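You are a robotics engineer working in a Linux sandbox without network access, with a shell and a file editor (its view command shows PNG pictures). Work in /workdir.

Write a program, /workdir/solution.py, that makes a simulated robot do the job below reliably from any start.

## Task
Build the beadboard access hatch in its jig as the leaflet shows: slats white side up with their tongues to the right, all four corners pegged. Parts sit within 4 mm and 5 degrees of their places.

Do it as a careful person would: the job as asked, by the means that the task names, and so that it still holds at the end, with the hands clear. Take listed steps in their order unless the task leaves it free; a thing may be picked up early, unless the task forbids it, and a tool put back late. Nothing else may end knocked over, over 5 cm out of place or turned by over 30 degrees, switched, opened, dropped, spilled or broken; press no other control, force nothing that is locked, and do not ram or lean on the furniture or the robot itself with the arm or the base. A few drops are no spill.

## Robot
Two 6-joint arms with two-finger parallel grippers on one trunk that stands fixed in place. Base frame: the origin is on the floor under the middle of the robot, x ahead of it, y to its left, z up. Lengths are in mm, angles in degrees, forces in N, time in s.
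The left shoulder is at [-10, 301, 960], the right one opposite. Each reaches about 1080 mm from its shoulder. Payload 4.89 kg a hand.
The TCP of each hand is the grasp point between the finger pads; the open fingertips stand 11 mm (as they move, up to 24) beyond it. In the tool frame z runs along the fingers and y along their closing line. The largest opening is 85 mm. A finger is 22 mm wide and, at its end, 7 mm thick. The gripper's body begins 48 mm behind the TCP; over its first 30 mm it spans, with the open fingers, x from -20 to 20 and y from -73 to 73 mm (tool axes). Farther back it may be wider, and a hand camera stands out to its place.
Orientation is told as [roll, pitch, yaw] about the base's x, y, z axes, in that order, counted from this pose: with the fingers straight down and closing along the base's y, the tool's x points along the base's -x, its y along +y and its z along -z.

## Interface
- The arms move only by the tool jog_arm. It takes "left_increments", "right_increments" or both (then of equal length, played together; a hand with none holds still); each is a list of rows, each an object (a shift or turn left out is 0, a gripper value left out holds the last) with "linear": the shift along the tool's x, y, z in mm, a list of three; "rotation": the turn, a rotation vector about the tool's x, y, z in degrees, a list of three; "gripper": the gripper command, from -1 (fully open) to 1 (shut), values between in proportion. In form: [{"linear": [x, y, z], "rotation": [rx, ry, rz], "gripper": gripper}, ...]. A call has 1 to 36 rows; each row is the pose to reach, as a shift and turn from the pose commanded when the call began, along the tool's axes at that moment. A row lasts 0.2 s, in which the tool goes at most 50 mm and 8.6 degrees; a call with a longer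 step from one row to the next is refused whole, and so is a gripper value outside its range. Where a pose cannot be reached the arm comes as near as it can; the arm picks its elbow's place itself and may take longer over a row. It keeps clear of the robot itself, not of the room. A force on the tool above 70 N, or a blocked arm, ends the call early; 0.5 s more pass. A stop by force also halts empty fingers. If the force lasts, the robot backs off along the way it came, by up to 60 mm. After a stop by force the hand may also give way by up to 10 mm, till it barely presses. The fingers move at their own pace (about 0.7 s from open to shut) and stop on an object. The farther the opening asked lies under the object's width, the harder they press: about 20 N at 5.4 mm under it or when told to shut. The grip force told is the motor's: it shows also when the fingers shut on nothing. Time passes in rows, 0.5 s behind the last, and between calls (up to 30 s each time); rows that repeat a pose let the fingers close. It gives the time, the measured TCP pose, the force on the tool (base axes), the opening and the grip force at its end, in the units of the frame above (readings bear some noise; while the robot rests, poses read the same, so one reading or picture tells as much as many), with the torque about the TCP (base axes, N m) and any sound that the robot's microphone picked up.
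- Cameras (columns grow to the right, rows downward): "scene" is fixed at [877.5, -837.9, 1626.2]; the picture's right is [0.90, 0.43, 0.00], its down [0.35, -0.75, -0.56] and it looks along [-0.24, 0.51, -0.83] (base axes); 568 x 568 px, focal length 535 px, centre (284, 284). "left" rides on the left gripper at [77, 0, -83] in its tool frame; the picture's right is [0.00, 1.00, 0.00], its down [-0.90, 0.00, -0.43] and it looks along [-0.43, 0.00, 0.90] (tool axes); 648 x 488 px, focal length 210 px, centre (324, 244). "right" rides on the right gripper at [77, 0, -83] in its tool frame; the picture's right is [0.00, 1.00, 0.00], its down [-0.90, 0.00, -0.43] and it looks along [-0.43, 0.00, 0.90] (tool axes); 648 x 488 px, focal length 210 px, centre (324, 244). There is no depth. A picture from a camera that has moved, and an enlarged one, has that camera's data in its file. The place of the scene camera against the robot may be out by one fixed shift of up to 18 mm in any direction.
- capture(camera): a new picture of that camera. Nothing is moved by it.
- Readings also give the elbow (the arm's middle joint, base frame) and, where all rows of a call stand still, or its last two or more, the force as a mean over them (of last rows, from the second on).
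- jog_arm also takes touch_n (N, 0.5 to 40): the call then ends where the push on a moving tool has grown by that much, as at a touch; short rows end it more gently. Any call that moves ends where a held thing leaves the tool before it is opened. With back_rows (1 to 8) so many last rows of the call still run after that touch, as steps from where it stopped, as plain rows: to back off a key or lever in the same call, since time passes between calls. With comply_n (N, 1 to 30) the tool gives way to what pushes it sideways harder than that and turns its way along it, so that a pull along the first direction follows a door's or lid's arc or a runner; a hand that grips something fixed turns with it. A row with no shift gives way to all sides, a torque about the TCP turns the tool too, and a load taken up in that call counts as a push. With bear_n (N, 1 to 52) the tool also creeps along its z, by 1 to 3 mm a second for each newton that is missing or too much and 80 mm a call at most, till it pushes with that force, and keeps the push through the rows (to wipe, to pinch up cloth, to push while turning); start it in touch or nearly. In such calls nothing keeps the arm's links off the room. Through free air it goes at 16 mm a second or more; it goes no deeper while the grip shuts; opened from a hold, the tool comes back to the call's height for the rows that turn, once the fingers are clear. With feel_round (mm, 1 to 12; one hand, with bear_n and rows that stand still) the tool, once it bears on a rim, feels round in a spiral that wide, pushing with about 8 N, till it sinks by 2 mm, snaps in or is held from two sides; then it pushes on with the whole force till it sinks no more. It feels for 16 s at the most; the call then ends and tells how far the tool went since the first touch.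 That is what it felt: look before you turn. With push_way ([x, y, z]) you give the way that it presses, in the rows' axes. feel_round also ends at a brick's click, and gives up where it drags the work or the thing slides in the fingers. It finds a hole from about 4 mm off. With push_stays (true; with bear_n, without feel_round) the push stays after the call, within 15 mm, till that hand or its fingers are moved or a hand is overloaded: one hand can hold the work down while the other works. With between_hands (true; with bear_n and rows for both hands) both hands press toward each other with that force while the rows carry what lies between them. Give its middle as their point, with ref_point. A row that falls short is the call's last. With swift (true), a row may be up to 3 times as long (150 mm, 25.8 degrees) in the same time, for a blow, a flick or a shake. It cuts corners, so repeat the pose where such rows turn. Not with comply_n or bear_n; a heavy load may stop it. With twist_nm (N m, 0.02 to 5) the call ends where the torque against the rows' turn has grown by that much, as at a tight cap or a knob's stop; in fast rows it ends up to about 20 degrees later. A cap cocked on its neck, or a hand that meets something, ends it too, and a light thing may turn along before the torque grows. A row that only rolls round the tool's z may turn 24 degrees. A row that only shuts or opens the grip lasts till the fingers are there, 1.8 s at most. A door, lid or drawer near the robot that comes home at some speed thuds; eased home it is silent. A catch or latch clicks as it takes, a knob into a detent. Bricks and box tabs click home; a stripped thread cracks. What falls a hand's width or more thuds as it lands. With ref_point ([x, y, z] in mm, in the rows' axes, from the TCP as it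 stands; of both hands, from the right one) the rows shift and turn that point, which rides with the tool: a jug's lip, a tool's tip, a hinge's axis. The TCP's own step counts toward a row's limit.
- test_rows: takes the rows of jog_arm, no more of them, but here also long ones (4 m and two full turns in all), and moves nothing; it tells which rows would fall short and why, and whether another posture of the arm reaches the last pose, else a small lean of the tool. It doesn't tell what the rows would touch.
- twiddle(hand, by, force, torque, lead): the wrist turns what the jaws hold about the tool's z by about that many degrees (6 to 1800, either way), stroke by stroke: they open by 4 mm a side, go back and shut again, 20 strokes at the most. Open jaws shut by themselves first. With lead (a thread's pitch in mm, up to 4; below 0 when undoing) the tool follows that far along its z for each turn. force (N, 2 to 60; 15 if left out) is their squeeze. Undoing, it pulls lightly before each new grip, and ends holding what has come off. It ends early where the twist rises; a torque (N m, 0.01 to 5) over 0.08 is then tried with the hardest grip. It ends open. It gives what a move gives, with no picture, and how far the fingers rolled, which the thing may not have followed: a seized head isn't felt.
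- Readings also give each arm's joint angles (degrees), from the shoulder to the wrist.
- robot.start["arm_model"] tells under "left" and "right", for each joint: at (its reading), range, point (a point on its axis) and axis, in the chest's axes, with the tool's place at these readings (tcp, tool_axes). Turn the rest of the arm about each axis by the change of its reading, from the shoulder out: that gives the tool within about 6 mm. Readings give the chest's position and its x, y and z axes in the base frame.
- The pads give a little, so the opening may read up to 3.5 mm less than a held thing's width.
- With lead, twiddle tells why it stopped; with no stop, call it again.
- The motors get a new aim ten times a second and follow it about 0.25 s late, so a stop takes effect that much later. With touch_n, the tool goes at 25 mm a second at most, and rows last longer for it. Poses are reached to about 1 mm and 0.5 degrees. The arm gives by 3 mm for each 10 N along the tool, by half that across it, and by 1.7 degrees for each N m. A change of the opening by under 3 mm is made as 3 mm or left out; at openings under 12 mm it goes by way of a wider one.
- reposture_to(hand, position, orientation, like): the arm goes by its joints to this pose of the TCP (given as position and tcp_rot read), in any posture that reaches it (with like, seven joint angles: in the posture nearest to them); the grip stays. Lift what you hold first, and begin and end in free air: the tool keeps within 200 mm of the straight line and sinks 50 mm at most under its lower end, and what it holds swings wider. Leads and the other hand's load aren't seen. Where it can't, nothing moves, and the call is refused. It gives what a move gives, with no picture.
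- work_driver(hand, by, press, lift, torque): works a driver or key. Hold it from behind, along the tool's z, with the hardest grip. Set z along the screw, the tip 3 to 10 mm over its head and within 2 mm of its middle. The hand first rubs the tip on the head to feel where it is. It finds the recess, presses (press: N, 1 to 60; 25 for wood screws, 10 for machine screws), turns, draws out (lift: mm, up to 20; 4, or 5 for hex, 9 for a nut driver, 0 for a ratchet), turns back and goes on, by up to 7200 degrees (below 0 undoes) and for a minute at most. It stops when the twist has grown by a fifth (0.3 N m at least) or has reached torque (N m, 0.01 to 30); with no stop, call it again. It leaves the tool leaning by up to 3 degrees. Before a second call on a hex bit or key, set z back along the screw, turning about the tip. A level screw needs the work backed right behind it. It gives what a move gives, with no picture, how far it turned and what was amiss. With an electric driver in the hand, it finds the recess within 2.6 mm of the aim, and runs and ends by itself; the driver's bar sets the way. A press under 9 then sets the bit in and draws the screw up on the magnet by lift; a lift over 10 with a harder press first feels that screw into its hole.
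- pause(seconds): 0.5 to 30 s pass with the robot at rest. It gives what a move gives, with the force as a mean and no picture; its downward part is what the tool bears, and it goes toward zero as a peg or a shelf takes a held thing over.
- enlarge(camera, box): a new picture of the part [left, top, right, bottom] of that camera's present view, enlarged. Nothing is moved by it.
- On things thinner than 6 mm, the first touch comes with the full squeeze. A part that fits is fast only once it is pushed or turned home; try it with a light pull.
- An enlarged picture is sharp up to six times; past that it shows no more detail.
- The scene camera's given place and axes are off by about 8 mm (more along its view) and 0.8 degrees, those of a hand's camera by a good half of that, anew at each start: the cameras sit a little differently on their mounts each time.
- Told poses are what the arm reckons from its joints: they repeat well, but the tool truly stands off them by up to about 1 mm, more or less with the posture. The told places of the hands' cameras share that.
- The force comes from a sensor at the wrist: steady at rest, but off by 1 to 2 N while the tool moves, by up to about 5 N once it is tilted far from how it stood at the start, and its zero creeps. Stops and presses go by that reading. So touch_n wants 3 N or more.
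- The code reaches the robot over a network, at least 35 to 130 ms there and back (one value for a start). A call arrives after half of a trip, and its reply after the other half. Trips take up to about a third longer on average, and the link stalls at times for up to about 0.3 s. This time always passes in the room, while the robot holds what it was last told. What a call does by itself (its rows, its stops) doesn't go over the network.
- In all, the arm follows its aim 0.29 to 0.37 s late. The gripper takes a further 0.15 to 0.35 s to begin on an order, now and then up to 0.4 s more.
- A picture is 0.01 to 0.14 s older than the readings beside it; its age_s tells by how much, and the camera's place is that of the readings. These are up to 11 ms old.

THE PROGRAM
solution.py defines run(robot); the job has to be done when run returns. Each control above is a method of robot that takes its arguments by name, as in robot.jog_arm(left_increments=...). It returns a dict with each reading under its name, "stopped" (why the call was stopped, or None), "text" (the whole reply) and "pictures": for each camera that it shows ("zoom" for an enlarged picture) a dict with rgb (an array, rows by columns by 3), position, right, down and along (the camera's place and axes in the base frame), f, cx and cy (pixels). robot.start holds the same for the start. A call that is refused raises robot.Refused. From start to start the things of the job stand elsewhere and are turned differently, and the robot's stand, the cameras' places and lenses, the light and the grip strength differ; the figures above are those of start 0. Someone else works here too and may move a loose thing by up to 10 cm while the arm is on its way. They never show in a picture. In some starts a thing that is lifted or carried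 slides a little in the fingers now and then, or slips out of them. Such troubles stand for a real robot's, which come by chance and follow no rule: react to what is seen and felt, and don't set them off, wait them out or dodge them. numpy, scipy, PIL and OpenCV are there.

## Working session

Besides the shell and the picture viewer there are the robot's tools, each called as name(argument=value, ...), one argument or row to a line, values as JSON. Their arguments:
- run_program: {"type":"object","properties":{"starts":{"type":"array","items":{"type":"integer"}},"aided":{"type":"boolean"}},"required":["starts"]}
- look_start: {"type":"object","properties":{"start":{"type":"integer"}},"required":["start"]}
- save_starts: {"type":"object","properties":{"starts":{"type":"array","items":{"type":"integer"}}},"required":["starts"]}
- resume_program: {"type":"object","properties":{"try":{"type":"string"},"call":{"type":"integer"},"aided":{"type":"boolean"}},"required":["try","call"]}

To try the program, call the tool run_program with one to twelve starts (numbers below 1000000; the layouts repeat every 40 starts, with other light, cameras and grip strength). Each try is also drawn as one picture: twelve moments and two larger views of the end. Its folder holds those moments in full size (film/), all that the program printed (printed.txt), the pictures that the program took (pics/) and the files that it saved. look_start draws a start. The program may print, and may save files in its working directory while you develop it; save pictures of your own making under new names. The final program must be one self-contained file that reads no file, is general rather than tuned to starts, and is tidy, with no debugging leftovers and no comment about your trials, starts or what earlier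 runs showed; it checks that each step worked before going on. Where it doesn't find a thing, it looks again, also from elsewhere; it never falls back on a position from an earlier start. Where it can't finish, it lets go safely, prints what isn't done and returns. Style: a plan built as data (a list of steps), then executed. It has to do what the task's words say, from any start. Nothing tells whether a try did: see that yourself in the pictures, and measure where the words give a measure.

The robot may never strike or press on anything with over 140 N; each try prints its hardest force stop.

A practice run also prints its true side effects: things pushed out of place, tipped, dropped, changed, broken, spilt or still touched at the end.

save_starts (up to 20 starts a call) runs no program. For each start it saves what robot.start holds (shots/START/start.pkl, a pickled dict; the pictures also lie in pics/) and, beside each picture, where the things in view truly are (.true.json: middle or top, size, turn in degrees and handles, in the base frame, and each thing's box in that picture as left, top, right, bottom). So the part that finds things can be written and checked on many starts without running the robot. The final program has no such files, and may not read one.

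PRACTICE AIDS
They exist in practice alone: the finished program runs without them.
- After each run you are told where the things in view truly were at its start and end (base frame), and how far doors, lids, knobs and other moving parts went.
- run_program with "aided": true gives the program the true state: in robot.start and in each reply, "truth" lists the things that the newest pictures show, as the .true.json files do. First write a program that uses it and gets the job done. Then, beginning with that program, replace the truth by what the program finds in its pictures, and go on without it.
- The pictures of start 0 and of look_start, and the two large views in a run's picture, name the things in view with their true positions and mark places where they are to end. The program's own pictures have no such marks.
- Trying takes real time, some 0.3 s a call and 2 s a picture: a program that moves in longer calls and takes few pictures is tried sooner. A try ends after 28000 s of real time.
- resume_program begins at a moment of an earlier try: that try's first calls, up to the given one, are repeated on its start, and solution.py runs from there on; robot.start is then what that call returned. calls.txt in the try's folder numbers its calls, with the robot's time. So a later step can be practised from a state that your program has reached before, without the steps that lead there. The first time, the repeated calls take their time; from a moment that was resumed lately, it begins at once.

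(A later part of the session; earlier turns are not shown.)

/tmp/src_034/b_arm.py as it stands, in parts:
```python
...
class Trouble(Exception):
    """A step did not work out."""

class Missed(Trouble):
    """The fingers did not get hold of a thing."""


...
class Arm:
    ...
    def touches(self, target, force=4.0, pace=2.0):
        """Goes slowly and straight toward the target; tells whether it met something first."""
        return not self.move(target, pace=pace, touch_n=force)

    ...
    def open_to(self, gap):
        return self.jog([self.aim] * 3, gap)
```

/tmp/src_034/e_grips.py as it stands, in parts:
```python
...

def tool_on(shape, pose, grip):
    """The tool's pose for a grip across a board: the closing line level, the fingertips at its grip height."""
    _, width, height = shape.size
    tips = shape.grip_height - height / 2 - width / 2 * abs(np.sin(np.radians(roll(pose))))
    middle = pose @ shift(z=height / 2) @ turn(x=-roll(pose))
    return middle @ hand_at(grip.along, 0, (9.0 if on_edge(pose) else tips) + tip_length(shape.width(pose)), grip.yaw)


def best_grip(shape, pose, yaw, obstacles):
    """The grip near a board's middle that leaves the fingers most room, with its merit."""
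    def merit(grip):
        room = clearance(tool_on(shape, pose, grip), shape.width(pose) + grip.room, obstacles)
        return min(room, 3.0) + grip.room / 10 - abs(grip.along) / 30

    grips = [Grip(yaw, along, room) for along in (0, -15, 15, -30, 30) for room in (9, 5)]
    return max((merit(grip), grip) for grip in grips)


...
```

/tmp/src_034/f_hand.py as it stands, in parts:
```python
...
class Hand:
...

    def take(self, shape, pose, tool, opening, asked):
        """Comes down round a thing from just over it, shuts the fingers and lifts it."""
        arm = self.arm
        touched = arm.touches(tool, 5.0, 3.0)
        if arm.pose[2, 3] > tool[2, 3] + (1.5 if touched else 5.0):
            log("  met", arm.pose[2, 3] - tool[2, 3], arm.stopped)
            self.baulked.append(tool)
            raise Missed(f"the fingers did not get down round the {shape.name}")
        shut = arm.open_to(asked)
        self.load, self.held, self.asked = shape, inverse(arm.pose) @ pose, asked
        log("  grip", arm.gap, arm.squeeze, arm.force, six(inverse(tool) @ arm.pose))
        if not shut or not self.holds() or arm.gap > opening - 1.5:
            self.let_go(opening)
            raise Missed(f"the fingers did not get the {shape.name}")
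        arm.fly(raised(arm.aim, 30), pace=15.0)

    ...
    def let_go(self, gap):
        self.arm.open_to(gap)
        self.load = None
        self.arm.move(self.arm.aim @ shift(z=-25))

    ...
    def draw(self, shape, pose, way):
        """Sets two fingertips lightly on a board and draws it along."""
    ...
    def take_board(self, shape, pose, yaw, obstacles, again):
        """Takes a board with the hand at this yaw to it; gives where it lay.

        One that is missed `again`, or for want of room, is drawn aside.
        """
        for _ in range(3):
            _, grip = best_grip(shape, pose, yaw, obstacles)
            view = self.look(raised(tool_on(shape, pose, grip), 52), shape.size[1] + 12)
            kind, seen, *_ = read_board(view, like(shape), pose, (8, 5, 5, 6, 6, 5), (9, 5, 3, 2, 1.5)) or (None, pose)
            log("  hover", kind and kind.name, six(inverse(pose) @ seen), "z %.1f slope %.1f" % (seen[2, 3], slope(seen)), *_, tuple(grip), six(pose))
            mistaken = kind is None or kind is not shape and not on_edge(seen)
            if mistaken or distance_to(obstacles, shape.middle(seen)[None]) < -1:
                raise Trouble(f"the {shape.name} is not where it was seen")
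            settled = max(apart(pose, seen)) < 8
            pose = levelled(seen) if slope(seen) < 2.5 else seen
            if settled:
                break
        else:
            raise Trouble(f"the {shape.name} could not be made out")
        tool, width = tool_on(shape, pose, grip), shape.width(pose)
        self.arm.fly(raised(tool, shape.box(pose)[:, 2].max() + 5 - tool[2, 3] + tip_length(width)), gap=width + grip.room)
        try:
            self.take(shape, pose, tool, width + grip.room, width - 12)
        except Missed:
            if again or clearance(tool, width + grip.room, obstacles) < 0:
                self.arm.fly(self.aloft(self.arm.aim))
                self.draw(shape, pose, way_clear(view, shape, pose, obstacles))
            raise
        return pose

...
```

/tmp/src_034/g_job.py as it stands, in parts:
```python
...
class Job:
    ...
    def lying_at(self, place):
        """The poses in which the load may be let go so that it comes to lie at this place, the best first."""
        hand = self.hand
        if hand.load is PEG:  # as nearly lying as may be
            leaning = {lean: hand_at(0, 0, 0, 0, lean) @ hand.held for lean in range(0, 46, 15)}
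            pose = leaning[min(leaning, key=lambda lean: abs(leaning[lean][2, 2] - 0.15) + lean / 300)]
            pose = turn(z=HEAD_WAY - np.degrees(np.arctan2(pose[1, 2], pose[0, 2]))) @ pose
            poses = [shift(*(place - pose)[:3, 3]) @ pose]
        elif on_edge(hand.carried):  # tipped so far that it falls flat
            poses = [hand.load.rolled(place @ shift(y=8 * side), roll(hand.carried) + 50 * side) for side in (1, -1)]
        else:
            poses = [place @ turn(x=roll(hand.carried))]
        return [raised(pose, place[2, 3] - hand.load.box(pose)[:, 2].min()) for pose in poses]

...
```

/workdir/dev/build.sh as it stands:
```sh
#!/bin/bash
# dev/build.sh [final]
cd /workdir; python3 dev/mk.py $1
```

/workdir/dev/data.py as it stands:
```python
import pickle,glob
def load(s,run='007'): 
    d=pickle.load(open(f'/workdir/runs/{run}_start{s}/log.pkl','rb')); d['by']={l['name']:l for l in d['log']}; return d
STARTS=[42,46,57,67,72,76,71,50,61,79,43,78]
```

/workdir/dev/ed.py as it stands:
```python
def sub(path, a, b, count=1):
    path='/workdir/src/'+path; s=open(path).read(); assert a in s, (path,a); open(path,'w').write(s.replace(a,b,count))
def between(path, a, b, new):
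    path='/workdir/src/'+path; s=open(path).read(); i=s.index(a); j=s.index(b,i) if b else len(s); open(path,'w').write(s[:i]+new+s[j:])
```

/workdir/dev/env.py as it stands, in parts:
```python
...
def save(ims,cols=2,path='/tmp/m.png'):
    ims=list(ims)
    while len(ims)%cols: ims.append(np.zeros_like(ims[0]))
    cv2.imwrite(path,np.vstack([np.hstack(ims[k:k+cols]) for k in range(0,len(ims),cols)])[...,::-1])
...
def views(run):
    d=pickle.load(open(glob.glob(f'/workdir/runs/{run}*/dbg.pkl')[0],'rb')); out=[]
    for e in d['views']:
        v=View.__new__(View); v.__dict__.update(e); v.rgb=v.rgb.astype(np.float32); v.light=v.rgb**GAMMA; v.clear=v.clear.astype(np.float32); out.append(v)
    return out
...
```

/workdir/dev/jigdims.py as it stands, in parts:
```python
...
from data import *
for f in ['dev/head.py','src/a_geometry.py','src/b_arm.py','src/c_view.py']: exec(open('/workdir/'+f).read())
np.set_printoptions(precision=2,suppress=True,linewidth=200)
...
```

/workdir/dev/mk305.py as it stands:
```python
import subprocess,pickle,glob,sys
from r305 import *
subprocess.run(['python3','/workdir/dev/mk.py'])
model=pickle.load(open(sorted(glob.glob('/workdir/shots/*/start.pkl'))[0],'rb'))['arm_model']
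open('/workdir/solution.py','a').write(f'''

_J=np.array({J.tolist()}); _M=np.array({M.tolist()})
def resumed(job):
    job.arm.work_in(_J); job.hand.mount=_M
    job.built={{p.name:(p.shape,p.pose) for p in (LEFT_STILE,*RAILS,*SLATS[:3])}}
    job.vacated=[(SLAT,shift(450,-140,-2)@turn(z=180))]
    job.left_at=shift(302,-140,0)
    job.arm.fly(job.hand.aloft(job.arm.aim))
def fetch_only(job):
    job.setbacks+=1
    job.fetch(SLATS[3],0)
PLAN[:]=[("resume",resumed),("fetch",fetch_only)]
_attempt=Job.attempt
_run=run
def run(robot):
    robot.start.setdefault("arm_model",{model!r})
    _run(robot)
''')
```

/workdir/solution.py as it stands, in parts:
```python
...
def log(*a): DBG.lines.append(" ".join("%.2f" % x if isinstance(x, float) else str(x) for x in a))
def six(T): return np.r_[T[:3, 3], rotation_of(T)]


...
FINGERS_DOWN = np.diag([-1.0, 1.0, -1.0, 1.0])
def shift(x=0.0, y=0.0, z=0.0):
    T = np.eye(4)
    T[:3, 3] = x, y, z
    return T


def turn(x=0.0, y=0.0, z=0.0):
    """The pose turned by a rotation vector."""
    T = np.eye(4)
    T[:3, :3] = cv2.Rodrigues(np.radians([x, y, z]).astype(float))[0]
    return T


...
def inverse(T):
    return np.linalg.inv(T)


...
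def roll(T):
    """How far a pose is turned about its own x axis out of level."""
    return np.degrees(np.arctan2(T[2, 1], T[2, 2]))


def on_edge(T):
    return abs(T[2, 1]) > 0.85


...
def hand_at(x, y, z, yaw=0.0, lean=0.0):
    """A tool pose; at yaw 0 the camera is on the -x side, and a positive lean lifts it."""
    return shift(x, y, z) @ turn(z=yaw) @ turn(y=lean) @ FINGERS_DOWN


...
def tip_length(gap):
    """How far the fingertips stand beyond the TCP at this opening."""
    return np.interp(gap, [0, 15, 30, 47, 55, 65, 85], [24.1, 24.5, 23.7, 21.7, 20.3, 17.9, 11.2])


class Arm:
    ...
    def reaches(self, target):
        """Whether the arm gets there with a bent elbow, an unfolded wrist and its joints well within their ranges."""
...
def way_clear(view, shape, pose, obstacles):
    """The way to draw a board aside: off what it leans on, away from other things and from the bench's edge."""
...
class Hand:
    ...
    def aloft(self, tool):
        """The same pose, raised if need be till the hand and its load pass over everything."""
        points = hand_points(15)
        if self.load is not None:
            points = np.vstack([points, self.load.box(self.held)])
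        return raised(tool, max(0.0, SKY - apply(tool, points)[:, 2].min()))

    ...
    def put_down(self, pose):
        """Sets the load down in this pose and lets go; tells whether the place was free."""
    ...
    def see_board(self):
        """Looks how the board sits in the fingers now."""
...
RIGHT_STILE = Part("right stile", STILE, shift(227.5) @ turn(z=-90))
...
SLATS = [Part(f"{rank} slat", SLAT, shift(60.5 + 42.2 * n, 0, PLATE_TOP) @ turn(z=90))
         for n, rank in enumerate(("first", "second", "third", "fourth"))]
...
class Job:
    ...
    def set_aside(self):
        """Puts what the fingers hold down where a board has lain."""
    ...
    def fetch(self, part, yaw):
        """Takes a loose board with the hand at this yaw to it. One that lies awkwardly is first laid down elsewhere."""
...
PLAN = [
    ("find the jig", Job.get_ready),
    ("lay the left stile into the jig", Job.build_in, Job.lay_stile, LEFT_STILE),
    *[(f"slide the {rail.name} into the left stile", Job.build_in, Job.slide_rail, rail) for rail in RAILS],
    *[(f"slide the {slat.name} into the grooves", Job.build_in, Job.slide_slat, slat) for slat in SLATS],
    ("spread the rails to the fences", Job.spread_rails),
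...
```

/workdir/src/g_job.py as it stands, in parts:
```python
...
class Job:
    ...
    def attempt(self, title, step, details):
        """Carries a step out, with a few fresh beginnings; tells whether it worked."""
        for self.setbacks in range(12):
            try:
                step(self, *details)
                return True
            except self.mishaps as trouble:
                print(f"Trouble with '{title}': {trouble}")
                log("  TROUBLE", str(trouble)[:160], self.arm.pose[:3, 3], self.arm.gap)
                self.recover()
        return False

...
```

View /tmp/m.png

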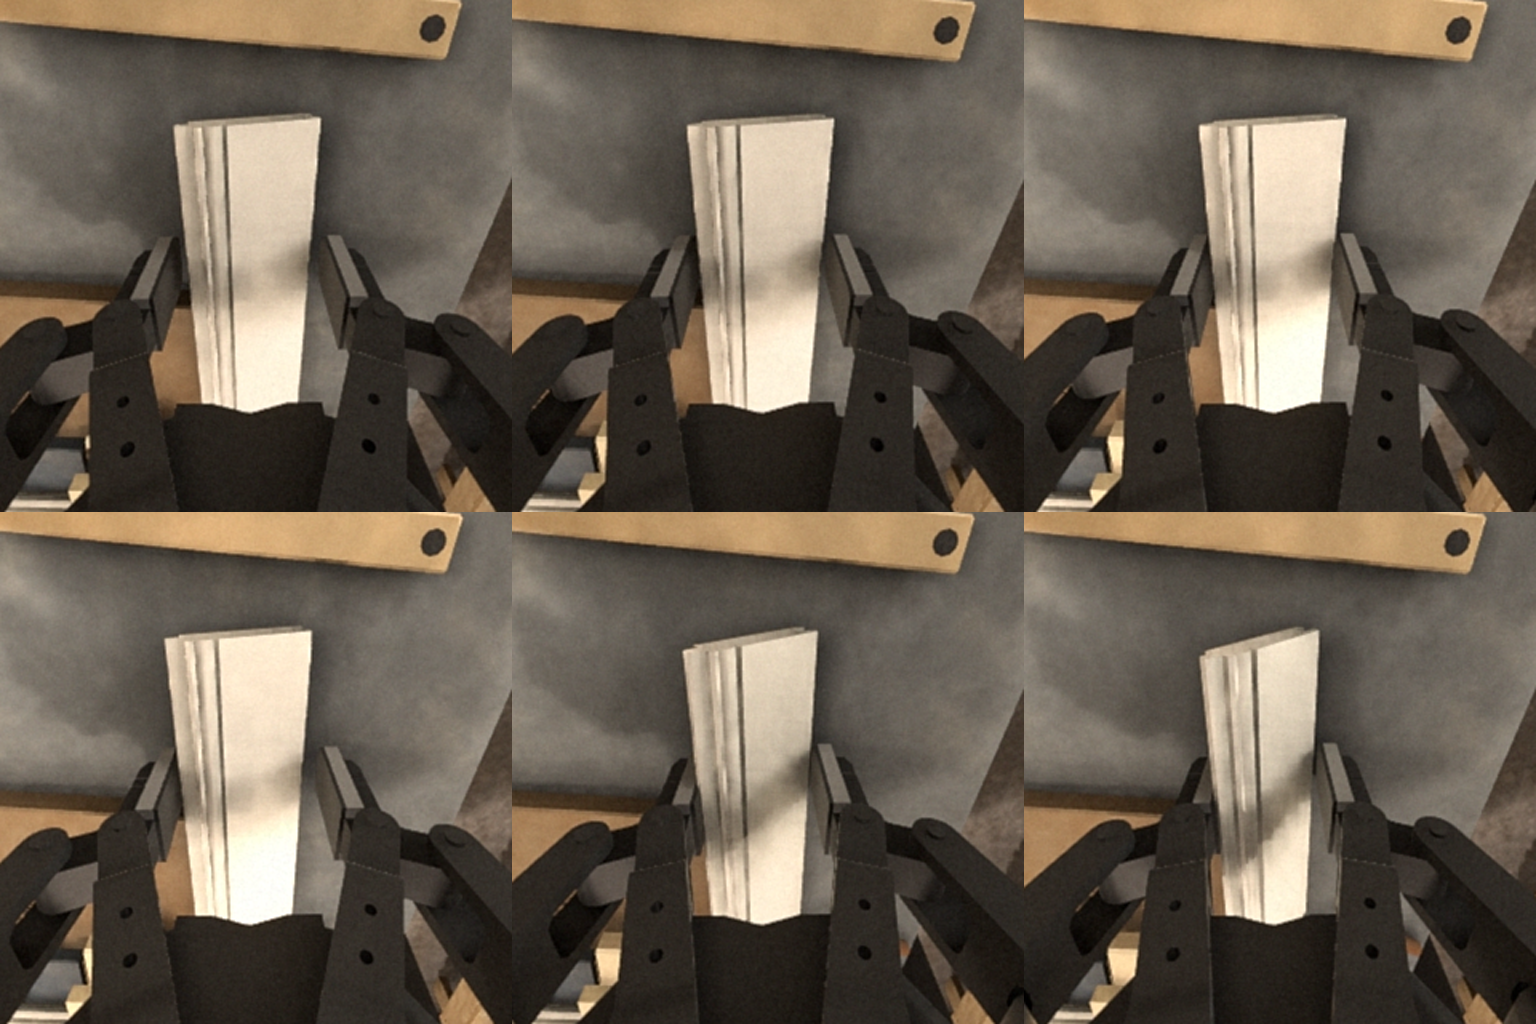

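```bash
cd /workdir && grep -n "Missed" src/*.py && sed -n 180,212p src/f_hand.py && cd dev && cat > e_tmp.py <<'E'
from ed import *
sub('b_arm.py','''class Missed(Trouble):
    """The fingers did not get hold of a thing."""''','''class Baulked(Trouble):
    """The fingers did not get down round a thing."""''')
sub('f_hand.py','''    def take(self, shape, pose, tool, opening, asked):
        """Comes down round a thing from just over it, shuts the fingers and lifts it."""
''','''    def take(self, shape, pose, tool, opening, asked, aside=None):
        """Comes down round a thing from just over it, shuts the fingers and lifts it.

        Where they get no hold, they open again and shove it `aside`, if such a way is given.
        """
''')
sub('f_hand.py','raise Missed(f"the fingers did not get down','raise Baulked(f"the fingers did not get down')
sub('f_hand.py','''            self.let_go(opening)
            raise Missed(f"the fingers did not get the''','''            if aside is not None:
                arm.open_to(opening)
                arm.touches(shift(*aside) @ arm.aim, 8.0, 5.0)
                log("  shoved", aside, (arm.pose - tool)[:3, 3], arm.force, arm.stopped)
            self.let_go(opening)
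            raise Trouble(f"the fingers did not get the''')
sub('f_hand.py','''        One that is missed `again`, or for want of room, is drawn aside.
''','''        One that is missed `again`, for want of room or as it leans on something, is moved aside.
''')
sub('f_hand.py','''        try:
            self.take(shape, pose, tool, width + grip.room, width - 12)
        except Missed:
''','''        aside, leans = way_clear(view, shape, pose, obstacles), abs(roll(pose)) > 6 and not on_edge(pose)
        try:
            self.take(shape, pose, tool, width + grip.room, width - 12, aside if again or leans else None)
        except Baulked:
''')
sub('f_hand.py','self.draw(shape, pose, way_clear(view, shape, pose, obstacles))','self.draw(shape, pose, aside)')
E
python3 e_tmp.py && python3 mk305.py && cd .. && sed -i 's/for self.setbacks in range(12)/for self.setbacks in range(4)/' solution.py && grep -n Missed src/*.py
```

```text
src/b_arm.py:7:class Missed(Trouble):
src/f_hand.py:113:            raise Missed(f"the fingers did not get down round the {shape.name}")
src/f_hand.py:119:            raise Missed(f"the fingers did not get the {shape.name}")
src/f_hand.py:203:        except Missed:
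    def take_board(self, shape, pose, yaw, obstacles, again):
        """Takes a board with the hand at this yaw to it; gives where it lay.

        One that is missed `again`, or for want of room, is drawn aside.
        """
        for _ in range(3):
            _, grip = best_grip(shape, pose, yaw, obstacles)
            view = self.look(raised(tool_on(shape, pose, grip), 52), shape.size[1] + 12)
            kind, seen, *_ = read_board(view, like(shape), pose, (8, 5, 5, 6, 6, 5), (9, 5, 3, 2, 1.5)) or (None, pose)
            log("  hover", kind and kind.name, six(inverse(pose) @ seen), "z %.1f slope %.1f" % (seen[2, 3], slope(seen)), *_, tuple(grip), six(pose))
            mistaken = kind is None or kind is not shape and not on_edge(seen)
            if mistaken or distance_to(obstacles, shape.middle(seen)[None]) < -1:
                raise Trouble(f"the {shape.name} is not where it was seen")
            settled = max(apart(pose, seen)) < 8
            pose = levelled(seen) if slope(seen) < 2.5 else seen
            if settled:
                break
        else:
            raise Trouble(f"the {shape.name} could not be made out")
        tool, width = tool_on(shape, pose, grip), shape.width(pose)
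        self.arm.fly(raised(tool, shape.box(pose)[:, 2].max() + 5 - tool[2, 3] + tip_length(width)), gap=width + grip.room)
        try:
            self.take(shape, pose, tool, width + grip.room, width - 12)
        except Missed:
            if again or clearance(tool, width + grip.room, obstacles) < 0:
                self.arm.fly(self.aloft(self.arm.aim))
                self.draw(shape, pose, way_clear(view, shape, pose, obstacles))
            raise
        return pose

    def see_board(self):
        """Looks how the board sits in the fingers now."""
        view = self.picture()
1891 lines
[[  0.71   0.7    0.   702.35]
 [ -0.7    0.71   0.    31.38]
 [  0.     0.     1.   751.89]
 [  0.     0.     0.     1.  ]] 0.96973293768546
```

resume_program(
  try="035_start305",
  call=233,
)

```text
start 305: the program ran to its end; ended at 745 s after 53 calls; force stops 0; side effects: none; picture: runs/038_start305/film.png
truly, at the start (base frame, mm): grooved stile middle [480.0, 2.0, 752.0], turned -146.0 degrees; tenoned rail middle [604.0, 115.0, 752.0], turned -50.0 degrees; grooved stile middle [539.0, 75.0, 752.0], turned 43.0 degrees; tenoned rail middle [650.0, 179.0, 752.0], turned -41.0 degrees; beadboard slat middle [913.0, -393.0, 755.0], turned 46.0 degrees; button peg middle [697.0, -160.0, 757.0], turned 180.0 degrees; beadboard slat middle [967.0, -341.0, 755.0], turned 45.0 degrees; button peg middle [564.0, -135.0, 757.0], turned 63.0 degrees; beadboard slat middle [1021.0, -287.0, 755.0], turned 45.0 degrees; button peg middle [669.0, -217.0, 757.0], turned -55.0 degrees; beadboard slat middle [1076.0, -233.0, 755.0], turned 45.0 degrees; button peg middle [792.0, -256.0, 757.0], turned 41.0 degrees; leaflet middle [938.0, 163.0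, 873.0], turned -37.0 degrees
truly, at the end (base frame, mm): grooved stile middle [719.0, 16.0, 764.0], turned -45.0 degrees; tenoned rail middle [730.0, -119.0, 764.0], turned -45.0 degrees; grooved stile middle [539.0, 75.0, 752.0], turned 43.0 degrees; tenoned rail middle [854.0, 6.0, 764.0], turned 135.0 degrees; beadboard slat middle [746.0, -11.0, 764.0], turned -45.0 degrees; button peg middle [697.0, -160.0, 757.0], turned 180.0 degrees; beadboard slat middle [776.0, -41.0, 764.0], turned -45.0 degrees; button peg middle [564.0, -135.0, 757.0], turned 63.0 degrees; beadboard slat middle [807.0, -70.0, 764.0], turned -45.0 degrees; button peg middle [669.0, -217.0, 757.0], turned -55.0 degrees; beadboard slat middle [810.0, -289.0, 764.0], turned 50.0 degrees; button peg middle [697.0, -271.0, 746.0], turned 77.0 degrees; leaflet middle [938.0, 163.0, 873.0], turned -37.0 degrees
Trouble with 'fetch': the fingers did not get the slat
Trouble with 'fetch': no loose slat was found
Trouble with 'fetch': no loose slat was found
Trouble with 'fetch': no loose slat was found
Not done: fetch
```

```bash
cd /workdir && grep -v shows runs/038_start305/log.txt | cut -c1-260
```

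```text
== resume
== fetch
   [pic 0]
  seen [('slat', 302.0, -142.0, -3.0, -175, 16)]
   [pic 1]
  hover slat [-0.9  -1.39 -0.06 -2.08  0.48  0.13] z -2.6 slope 17.7 0.97 1.22 (0, -15, 9) [ 302.43 -141.65   -2.92   -1.01   23.83 -173.85]
  grip 35.20 0.00 [-0.37 -0.48 -0.44] [ 0.1   0.47 -0.47 -0.1   0.04  0.24]
  shoved [  1.87 -22.79] [  1.65 -23.03   0.37] [-0.57  0.   -0.6 ] None
  TROUBLE the fingers did not get the slat [ 319.75 -163.95   38.61] 56.40
   [pic 2]
  seen []
   [pic 3]
  seen []
   [pic 4]
  seen []
   [pic 5]
  seen []
   [pic 6]
  seen []
   [pic 7]
  seen []
  TROUBLE no loose slat was found [119.82 -40.21 260.41] 85.20
   [pic 8]
  seen []
   [pic 9]
  seen []
   [pic 10]
  seen []
   [pic 11]
  seen []
   [pic 12]
  seen []
   [pic 13]
  seen []
  TROUBLE no loose slat was found [120.03 -40.   260.11] 85.20
   [pic 14]
  seen []
   [pic 15]
  seen []
   [pic 16]
  seen []
   [pic 17]
  seen []
   [pic 18]
  seen []
   [pic 19]
  seen []
  TROUBLE no loose slat was found [120.04 -39.85 259.91] 85.20
```

```bash
cd /workdir/dev; python3 -c "
from env import *
V=views('038')
save([v.rgb.astype(np.uint8) for v in (V[1],V[2],V[3],V[4],V[5],V[7])],3)"
```

```text
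(no output)
```

View /tmp/m.png

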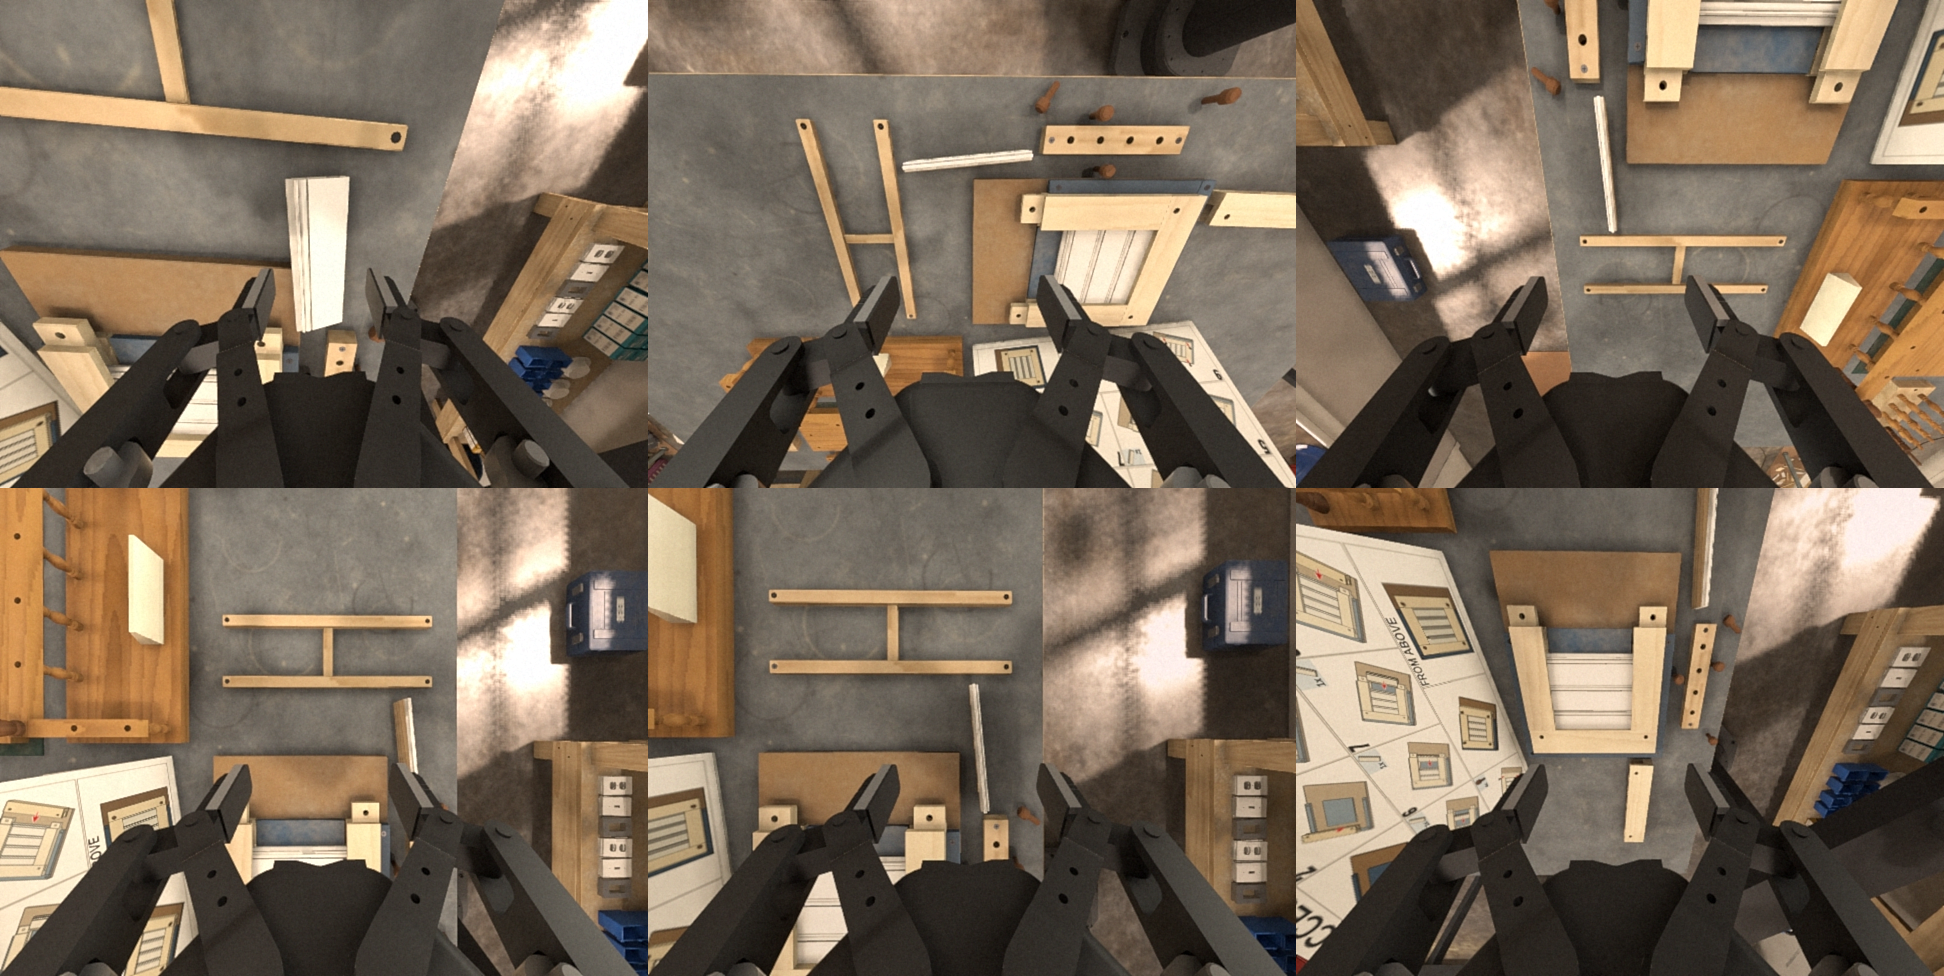

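```bash
cd /workdir && cp /tmp/src_034/*.py src/ && cd dev && cat > e_tmp.py <<'E'
from ed import *
between('e_grips.py','def tool_on(','def best_grip(','''def tool_on(shape, pose, grip):
    """The tool's pose for a grip across a board, with the fingertips at its grip height.

    The closing line is level, unless the board leans so far that it would roll up between level fingers.
    """
    _, width, height = shape.size
    slack = np.degrees(np.arctan2(height, width)) - 6
    tilt = 0.0 if on_edge(pose) else np.sign(roll(pose)) * np.clip(abs(roll(pose)) - slack, 0, 25)
    rest = roll(pose) - tilt
    lowest = -height / 2 - width / 2 * abs(np.sin(np.radians(rest)))
    tips = 9.0 if on_edge(pose) else lowest + max(shape.grip_height, 12 * abs(np.tan(np.radians(tilt))))
    return pose @ shift(z=height / 2) @ turn(x=-rest) @ hand_at(grip.along, 0, tips + tip_length(shape.width(pose)), grip.yaw)


''')
sub('g_job.py','poses = [place @ turn(x=roll(hand.carried))]','poses = [place @ turn(x=roll(FINGERS_DOWN @ hand.held))]')
E
python3 e_tmp.py && python3 mk305.py && cd .. && sed -i 's/for self.setbacks in range(12)/for self.setbacks in range(4)/' solution.py && diff -r src /tmp/src_034
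```

```text
1889 lines
[[  0.71   0.7    0.   702.35]
 [ -0.7    0.71   0.    31.38]
 [  0.     0.     1.   751.89]
 [  0.     0.     0.     1.  ]] 0.96973293768546
diff -r src/e_grips.py /tmp/src_034/e_grips.py
56,59c56
<     """The tool's pose for a grip across a board, with the fingertips at its grip height.
< 
<     The closing line is level, unless the board leans so far that it would roll up between level fingers.
<     """
---
>     """The tool's pose for a grip across a board: the closing line level, the fingertips at its grip height."""
61,66c58,60
<     slack = np.degrees(np.arctan2(height, width)) - 6
<     tilt = 0.0 if on_edge(pose) else np.sign(roll(pose)) * np.clip(abs(roll(pose)) - slack, 0, 25)
<     rest = roll(pose) - tilt
<     lowest = -height / 2 - width / 2 * abs(np.sin(np.radians(rest)))
<     tips = 9.0 if on_edge(pose) else lowest + max(shape.grip_height, 12 * abs(np.tan(np.radians(tilt))))
<     return pose @ shift(z=height / 2) @ turn(x=-rest) @ hand_at(grip.along, 0, tips + tip_length(shape.width(pose)), grip.yaw)
---
>     tips = shape.grip_height - height / 2 - width / 2 * abs(np.sin(np.radians(roll(pose))))
>     middle = pose @ shift(z=height / 2) @ turn(x=-roll(pose))
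>     return middle @ hand_at(grip.along, 0, (9.0 if on_edge(pose) else tips) + tip_length(shape.width(pose)), grip.yaw)
diff -r src/g_job.py /tmp/src_034/g_job.py
197c197
<             poses = [place @ turn(x=roll(FINGERS_DOWN @ hand.held))]
---
>             poses = [place @ turn(x=roll(hand.carried))]
```

resume_program(
  try="035_start305",
  call=233,
)

```text
start 305: the program ran to its end; ended at 625 s after 30 calls; force stops 0; side effects: none; picture: runs/039_start305/film.png
truly, at the start (base frame, mm): grooved stile middle [480.0, 2.0, 752.0], turned -146.0 degrees; tenoned rail middle [604.0, 115.0, 752.0], turned -50.0 degrees; grooved stile middle [539.0, 75.0, 752.0], turned 43.0 degrees; tenoned rail middle [650.0, 179.0, 752.0], turned -41.0 degrees; beadboard slat middle [913.0, -393.0, 755.0], turned 46.0 degrees; button peg middle [697.0, -160.0, 757.0], turned 180.0 degrees; beadboard slat middle [967.0, -341.0, 755.0], turned 45.0 degrees; button peg middle [564.0, -135.0, 757.0], turned 63.0 degrees; beadboard slat middle [1021.0, -287.0, 755.0], turned 45.0 degrees; button peg middle [669.0, -217.0, 757.0], turned -55.0 degrees; beadboard slat middle [1076.0, -233.0, 755.0], turned 45.0 degrees; button peg middle [792.0, -256.0, 757.0], turned 41.0 degrees; leaflet middle [938.0, 163.0, 873.0], turned -37.0 degrees
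truly, at the end (base frame, mm): grooved stile middle [719.0, 16.0, 764.0], turned -45.0 degrees; tenoned rail middle [730.0, -119.0, 764.0], turned -45.0 degrees; grooved stile middle [539.0, 75.0, 752.0], turned 43.0 degrees; tenoned rail middle [854.0, 6.0, 764.0], turned 135.0 degrees; beadboard slat middle [746.0, -11.0, 764.0], turned -45.0 degrees; button peg middle [697.0, -160.0, 757.0], turned 180.0 degrees; beadboard slat middle [776.0, -41.0, 764.0], turned -45.0 degrees; button peg middle [564.0, -135.0, 757.0], turned 63.0 degrees; beadboard slat middle [807.0, -70.0, 764.0], turned -45.0 degrees; button peg middle [669.0, -217.0, 757.0], turned -55.0 degrees; beadboard slat middle [922.0, -384.0, 755.0], turned 45.0 degrees; button peg middle [697.0, -271.0, 746.0], turned 77.0 degrees; finished sample shelf middle [1245.0, -156.0, 792.0], turned 135.0 degrees
Trouble with 'fetch': the slat is not where it was seen
```

```bash
cd /workdir && grep -v shows runs/039_start305/log.txt | cut -c1-260
```

```text
== resume
== fetch
   [pic 0]
  seen [('slat', 302.0, -142.0, -3.0, -175, 15)]
   [pic 1]
  hover slat [-0.79 -1.19 -0.01 -2.38 -0.05  0.02] z -2.6 slope 17.7 1.00 1.25 (0, 0, 9) [ 302.39 -141.78   -2.87   -0.31   23.48 -173.94]
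  grip 47.20 35.70 [-0.6  -0.15 -0.04] [ 0.06  0.33 -0.51 -0.23 -0.12  0.22]
  put down [ 450.   -140.      0.56] 1.85
   [pic 2]
  seen [('slat', 449.0, -142.0, 0.0, 180, 4), ('slat', 129.0, -168.0, -2.0, -179, 9)]
   [pic 3]
  hover None [ 0.  0.  0.  0. -0. -0.] z -1.7 slope 8.7 (0, 30, 5) [ 128.66 -167.78   -1.67  -13.56   -1.91 -178.95]
  TROUBLE the slat is not where it was seen [ 102.64 -167.97   77.81] 59.20
   [pic 4]
  seen [('slat', 449.0, -142.0, 0.0, -180, 4)]
   [pic 5]
  hover slat [-0.99 -1.53 -0.41  3.02  0.19 -0.05] z -0.2 slope 0.9 0.99 1.24 (0, 0, 9) [ 449.01 -142.38    0.1     0.12    6.16 -179.89]
  grip 47.20 35.90 [-0.22  0.09  0.12] [ 0.19 -0.49 -0.62  0.    0.   -0.17]
```

```bash
cd /workdir && cat > dev/lean.py <<'E'


def lean_test(job, part, place):
    hand = job.hand
    if not job.setbacks:
        if hand.load is None:
            job.fetch(part, 0)
        hand.see_board()
        for flip in (0, 180):
            T = place @ turn(z=flip)
            if job.arm.reaches(hand.aloft(T @ inverse(hand.held))): break
        hand.put_down(T)
        job.left_at = T
        log("  LEANED at", six(T))
        raise Trouble("leaned")
    job.fetch(part, 0)
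def lean_step(part, x, y, z, yaw):
    return (f"lean {part.name} {x} {y} {yaw}", lean_test, part, shift(x, y, z) @ turn(z=yaw))
def back(job): job.set_aside(); job.left_at = None
S = SLATS[0]
PLAN[4:] = [lean_step(S, 300, 0, 0, 90), lean_step(S, 307, 0, 0, -90), lean_step(S, 301, -20, 0, -85), lean_step(S, 309, 0, 0, 92),
            lean_step(S, -24, 0, 10, 90), lean_step(S, -28, 0, 10, -90),
            lean_step(S, 125, -58, 24, 0), lean_step(S, 125, -54, 24, 180), ("back", back),
            lean_step(RIGHT_STILE, 301, 0, 0, 90), lean_step(RIGHT_STILE, -24, 0, 10, -90), ("back", back)]
E
dev/build.sh && cat dev/lean.py >> solution.py
```

```text
1889 lines
```

run_program(
  starts=[300,303,308,309],
  aided=true,
)

```text
start 300: the program ran to its end; ended at 966 s after 362 calls; force stops 0; side effects: none; picture: runs/040_start300/film.png
truly, at the start (base frame, mm): grooved stile middle [499.0, -141.0, 752.0], turned 52.0 degrees; tenoned rail middle [529.0, 49.0, 752.0], turned -42.0 degrees; grooved stile middle [482.0, 1.0, 752.0], turned 45.0 degrees; tenoned rail middle [541.0, 153.0, 752.0], turned 131.0 degrees; beadboard slat middle [877.0, -502.0, 755.0], turned 45.0 degrees; button peg middle [675.0, -276.0, 757.0], turned -79.0 degrees; beadboard slat middle [931.0, -447.0, 755.0], turned 45.0 degrees; button peg middle [621.0, -273.0, 762.0], turned -45.0 degrees; beadboard slat middle [986.0, -393.0, 755.0], turned 45.0 degrees; button peg middle [784.0, -424.0, 757.0], turned -31.0 degrees; beadboard slat middle [1040.0, -339.0, 755.0], turned 45.0 degrees; button peg middle [816.0, -392.0, 757.0], turned 119.0 degrees; leaflet middle [875.0, 103.0, 873.0], turned -46.0 degrees
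truly, at the end (base frame, mm): grooved stile middle [684.0, -90.0, 764.0], turned -45.0 degrees; tenoned rail middle [694.0, -225.0, 764.0], turned -45.0 degrees; grooved stile middle [468.0, -14.0, 752.0], turned -135.0 degrees; tenoned rail middle [819.0, -100.0, 764.0], turned 135.0 degrees; beadboard slat middle [721.0, -196.0, 773.0], turned -135.0 degrees; button peg middle [675.0, -276.0, 757.0], turned -79.0 degrees; beadboard slat middle [932.0, -447.0, 755.0], turned 45.0 degrees; button peg middle [621.0, -273.0, 762.0], turned -45.0 degrees; beadboard slat middle [986.0, -393.0, 755.0], turned 45.0 degrees; button peg middle [784.0, -424.0, 757.0], turned -31.0 degrees; beadboard slat middle [1040.0, -339.0, 755.0], turned 45.0 degrees; button peg middle [816.0, -392.0, 757.0], turned 119.0 degrees; leaflet middle [875.0, 103.0, 873.0], turned -46.0 degrees
Trouble with 'lean first slat 300 0 90': leaned
Trouble with 'lean first slat 307 0 -90': leaned
Trouble with 'lean first slat 301 -20 -85': leaned
Trouble with 'lean first slat 309 0 92': leaned
Trouble with 'lean first slat -24 0 90': leaned
Trouble with 'lean first slat -28 0 -90': leaned
Trouble with 'lean first slat 125 -58 0': leaned
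Trouble with 'lean first slat 125 -58 0': the slat is not where it was seen
Trouble with 'lean first slat 125 -54 180': leaned
Trouble with 'lean right stile 301 0 90': leaned
Trouble with 'lean right stile -24 0 -90': leaned

start 303: the program ran to its end; ended at 983 s after 373 calls; force stops 1, the hardest at 70 N; side effects: none; picture: runs/040_start303/film.png
truly, at the start (base frame, mm): grooved stile middle [489.0, -63.0, 752.0], turned 46.0 degrees; tenoned rail middle [542.0, 118.0, 752.0], turned -43.0 degrees; grooved stile middle [507.0, 46.0, 752.0], turned 43.0 degrees; tenoned rail middle [601.0, 166.0, 752.0], turned -44.0 degrees; beadboard slat middle [912.0, -466.0, 755.0], turned 45.0 degrees; button peg middle [569.0, -229.0, 757.0], turned -117.0 degrees; beadboard slat middle [967.0, -412.0, 755.0], turned 45.0 degrees; button peg middle [689.0, -214.0, 757.0], turned 145.0 degrees; beadboard slat middle [1021.0, -357.0, 755.0], turned 45.0 degrees; button peg middle [810.0, -381.0, 757.0], turned -175.0 degrees; beadboard slat middle [1076.0, -303.0, 755.0], turned 45.0 degrees; button peg middle [618.0, -267.0, 757.0], turned -178.0 degrees; leaflet middle [915.0, 111.0, 873.0], turned -39.0 degrees
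truly, at the end (base frame, mm): grooved stile middle [719.0, -55.0, 764.0], turned -45.0 degrees; tenoned rail middle [730.0, -189.0, 764.0], turned -45.0 degrees; grooved stile middle [505.0, 45.0, 752.0], turned -137.0 degrees; tenoned rail middle [854.0, -65.0, 764.0], turned 135.0 degrees; beadboard slat middle [918.0, -466.0, 755.0], turned 47.0 degrees; button peg middle [569.0, -229.0, 757.0], turned -117.0 degrees; beadboard slat middle [967.0, -412.0, 755.0], turned 45.0 degrees; button peg middle [689.0, -214.0, 757.0], turned 145.0 degrees; beadboard slat middle [1021.0, -357.0, 755.0], turned 45.0 degrees; button peg middle [810.0, -381.0, 757.0], turned -175.0 degrees; beadboard slat middle [1076.0, -303.0, 755.0], turned 45.0 degrees; button peg middle [618.0, -267.0, 757.0], turned -178.0 degrees; leaflet middle [915.0, 111.0, 873.0], turned -39.0 degrees
Trouble with 'lean first slat 300 0 90': leaned
Trouble with 'lean first slat 300 0 90': the fingers did not get the slat
Trouble with 'lean first slat 307 0 -90': leaned
Trouble with 'lean first slat 301 -20 -85': leaned
Trouble with 'lean first slat 309 0 92': leaned
Trouble with 'lean first slat -24 0 90': leaned
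Trouble with 'lean first slat -28 0 -90': leaned
Trouble with 'lean first slat 125 -58 0': leaned
Trouble with 'lean first slat 125 -54 180': leaned
Trouble with 'lean right stile 301 0 90': leaned
Trouble with 'lean right stile -24 0 -90': leaned

start 308: the program ran to its end; ended at 860 s after 325 calls; force stops 0; side effects: none; picture: runs/040_start308/film.png
truly, at the start (base frame, mm): grooved stile middle [417.0, -72.0, 752.0], turned 37.0 degrees; tenoned rail middle [599.0, 44.0, 752.0], turned -42.0 degrees; grooved stile middle [459.0, 15.0, 752.0], turned 42.0 degrees; tenoned rail middle [594.0, 164.0, 752.0], turned 136.0 degrees; beadboard slat middle [821.0, -475.0, 754.0], turned 45.0 degrees; button peg middle [552.0, -140.0, 757.0], turned 118.0 degrees; beadboard slat middle [931.0, -447.0, 755.0], turned 45.0 degrees; button peg middle [662.0, -269.0, 757.0], turned -74.0 degrees; beadboard slat middle [986.0, -393.0, 755.0], turned 45.0 degrees; button peg middle [836.0, -370.0, 757.0], turned 108.0 degrees; beadboard slat middle [1040.0, -338.0, 755.0], turned 45.0 degrees; button peg middle [707.0, -377.0, 757.0], turned -78.0 degrees; leaflet middle [887.0, 112.0, 873.0], turned -53.0 degrees
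truly, at the end (base frame, mm): grooved stile middle [684.0, -90.0, 764.0], turned -45.0 degrees; tenoned rail middle [694.0, -225.0, 764.0], turned -45.0 degrees; grooved stile middle [456.0, 12.0, 752.0], turned -138.0 degrees; tenoned rail middle [819.0, -100.0, 764.0], turned 135.0 degrees; beadboard slat middle [933.0, -290.0, 745.0], turned -47.0 degrees; button peg middle [552.0, -140.0, 757.0], turned 118.0 degrees; beadboard slat middle [937.0, -448.0, 755.0], turned 44.0 degrees; button peg middle [662.0, -269.0, 757.0], turned -74.0 degrees; beadboard slat middle [986.0, -393.0, 755.0], turned 45.0 degrees; button peg middle [841.0, -378.0, 746.0], turned 63.0 degrees; beadboard slat middle [1040.0, -338.0, 755.0], turned 45.0 degrees; button peg middle [707.0, -377.0, 757.0], turned -78.0 degrees; leaflet middle [887.0, 112.0, 873.0], turned -53.0 degrees
Trouble with 'lean first slat 300 0 90': leaned
Trouble with 'lean first slat 300 0 90': the slat is not where it was seen
Trouble with 'lean first slat 307 0 -90': leaned
Trouble with 'lean first slat 301 -20 -85': leaned
Trouble with 'lean first slat 309 0 92': leaned
Trouble with 'lean first slat -24 0 90': leaned
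Trouble with 'lean first slat -28 0 -90': leaned
Trouble with 'lean first slat 125 -58 0': leaned
Trouble with 'lean first slat 125 -54 180': leaned
Trouble with 'lean right stile 301 0 90': leaned
Trouble with 'lean right stile -24 0 -90': leaned

start 309: the program ran to its end; ended at 1083 s after 400 calls; force stops 0; side effects: none; picture: runs/040_start309/film.png
truly, at the start (base frame, mm): grooved stile middle [514.0, -119.0, 752.0], turned 40.0 degrees; tenoned rail middle [561.0, 81.0, 752.0], turned -46.0 degrees; grooved stile middle [471.0, 41.0, 752.0], turned 39.0 degrees; tenoned rail middle [565.0, 195.0, 752.0], turned 130.0 degrees; beadboard slat middle [912.0, -466.0, 755.0], turned 45.0 degrees; button peg middle [660.0, -206.0, 757.0], turned 165.0 degrees; beadboard slat middle [967.0, -412.0, 755.0], turned 45.0 degrees; button peg middle [616.0, -264.0, 757.0], turned 74.0 degrees; beadboard slat middle [1021.0, -357.0, 755.0], turned 45.0 degrees; button peg middle [750.0, -279.0, 757.0], turned -27.0 degrees; beadboard slat middle [1076.0, -303.0, 755.0], turned 45.0 degrees; button peg middle [761.0, -325.0, 757.0], turned 146.0 degrees; leaflet middle [938.0, 129.0, 873.0], turned -45.0 degrees
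truly, at the end (base frame, mm): grooved stile middle [719.0, -54.0, 764.0], turned -45.0 degrees; tenoned rail middle [730.0, -189.0, 764.0], turned -45.0 degrees; grooved stile middle [480.0, 47.0, 752.0], turned -141.0 degrees; tenoned rail middle [854.0, -65.0, 764.0], turned 135.0 degrees; beadboard slat middle [902.0, -485.0, 755.0], turned 61.0 degrees; button peg middle [660.0, -206.0, 757.0], turned 165.0 degrees; beadboard slat middle [967.0, -412.0, 755.0], turned 45.0 degrees; button peg middle [616.0, -264.0, 757.0], turned 74.0 degrees; beadboard slat middle [1021.0, -357.0, 755.0], turned 45.0 degrees; button peg middle [750.0, -279.0, 757.0], turned -27.0 degrees; beadboard slat middle [1076.0, -303.0, 755.0], turned 45.0 degrees; button peg middle [761.0, -325.0, 757.0], turned 146.0 degrees
Trouble with 'slide the far rail into the left stile': the rail is not where it was seen
Trouble with 'lean first slat 300 0 90': leaned
Trouble with 'lean first slat 307 0 -90': leaned
Trouble with 'lean first slat 307 0 -90': the hand was stopped on its way: stopped in row 8 (right hand): the held thing left the tool; the commanded pose is now the measured one
Trouble with 'lean first slat 301 -20 -85': leaned
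Trouble with 'lean first slat 309 0 92': leaned
Trouble with 'lean first slat -24 0 90': leaned
Trouble with 'lean first slat -24 0 90': the hand was stopped on its way: stopped in row 4 (right hand): the held thing left the tool; the commanded pose is now the measured one
Trouble with 'lean first slat -28 0 -90': leaned
Trouble with 'lean first slat 125 -58 0': leaned
Trouble with 'lean first slat 125 -54 180': leaned
Trouble with 'lean first slat 125 -54 180': the slat is not where it was seen
Trouble with 'lean right stile 301 0 90': leaned
Trouble with 'lean right stile -24 0 -90': leaned
```

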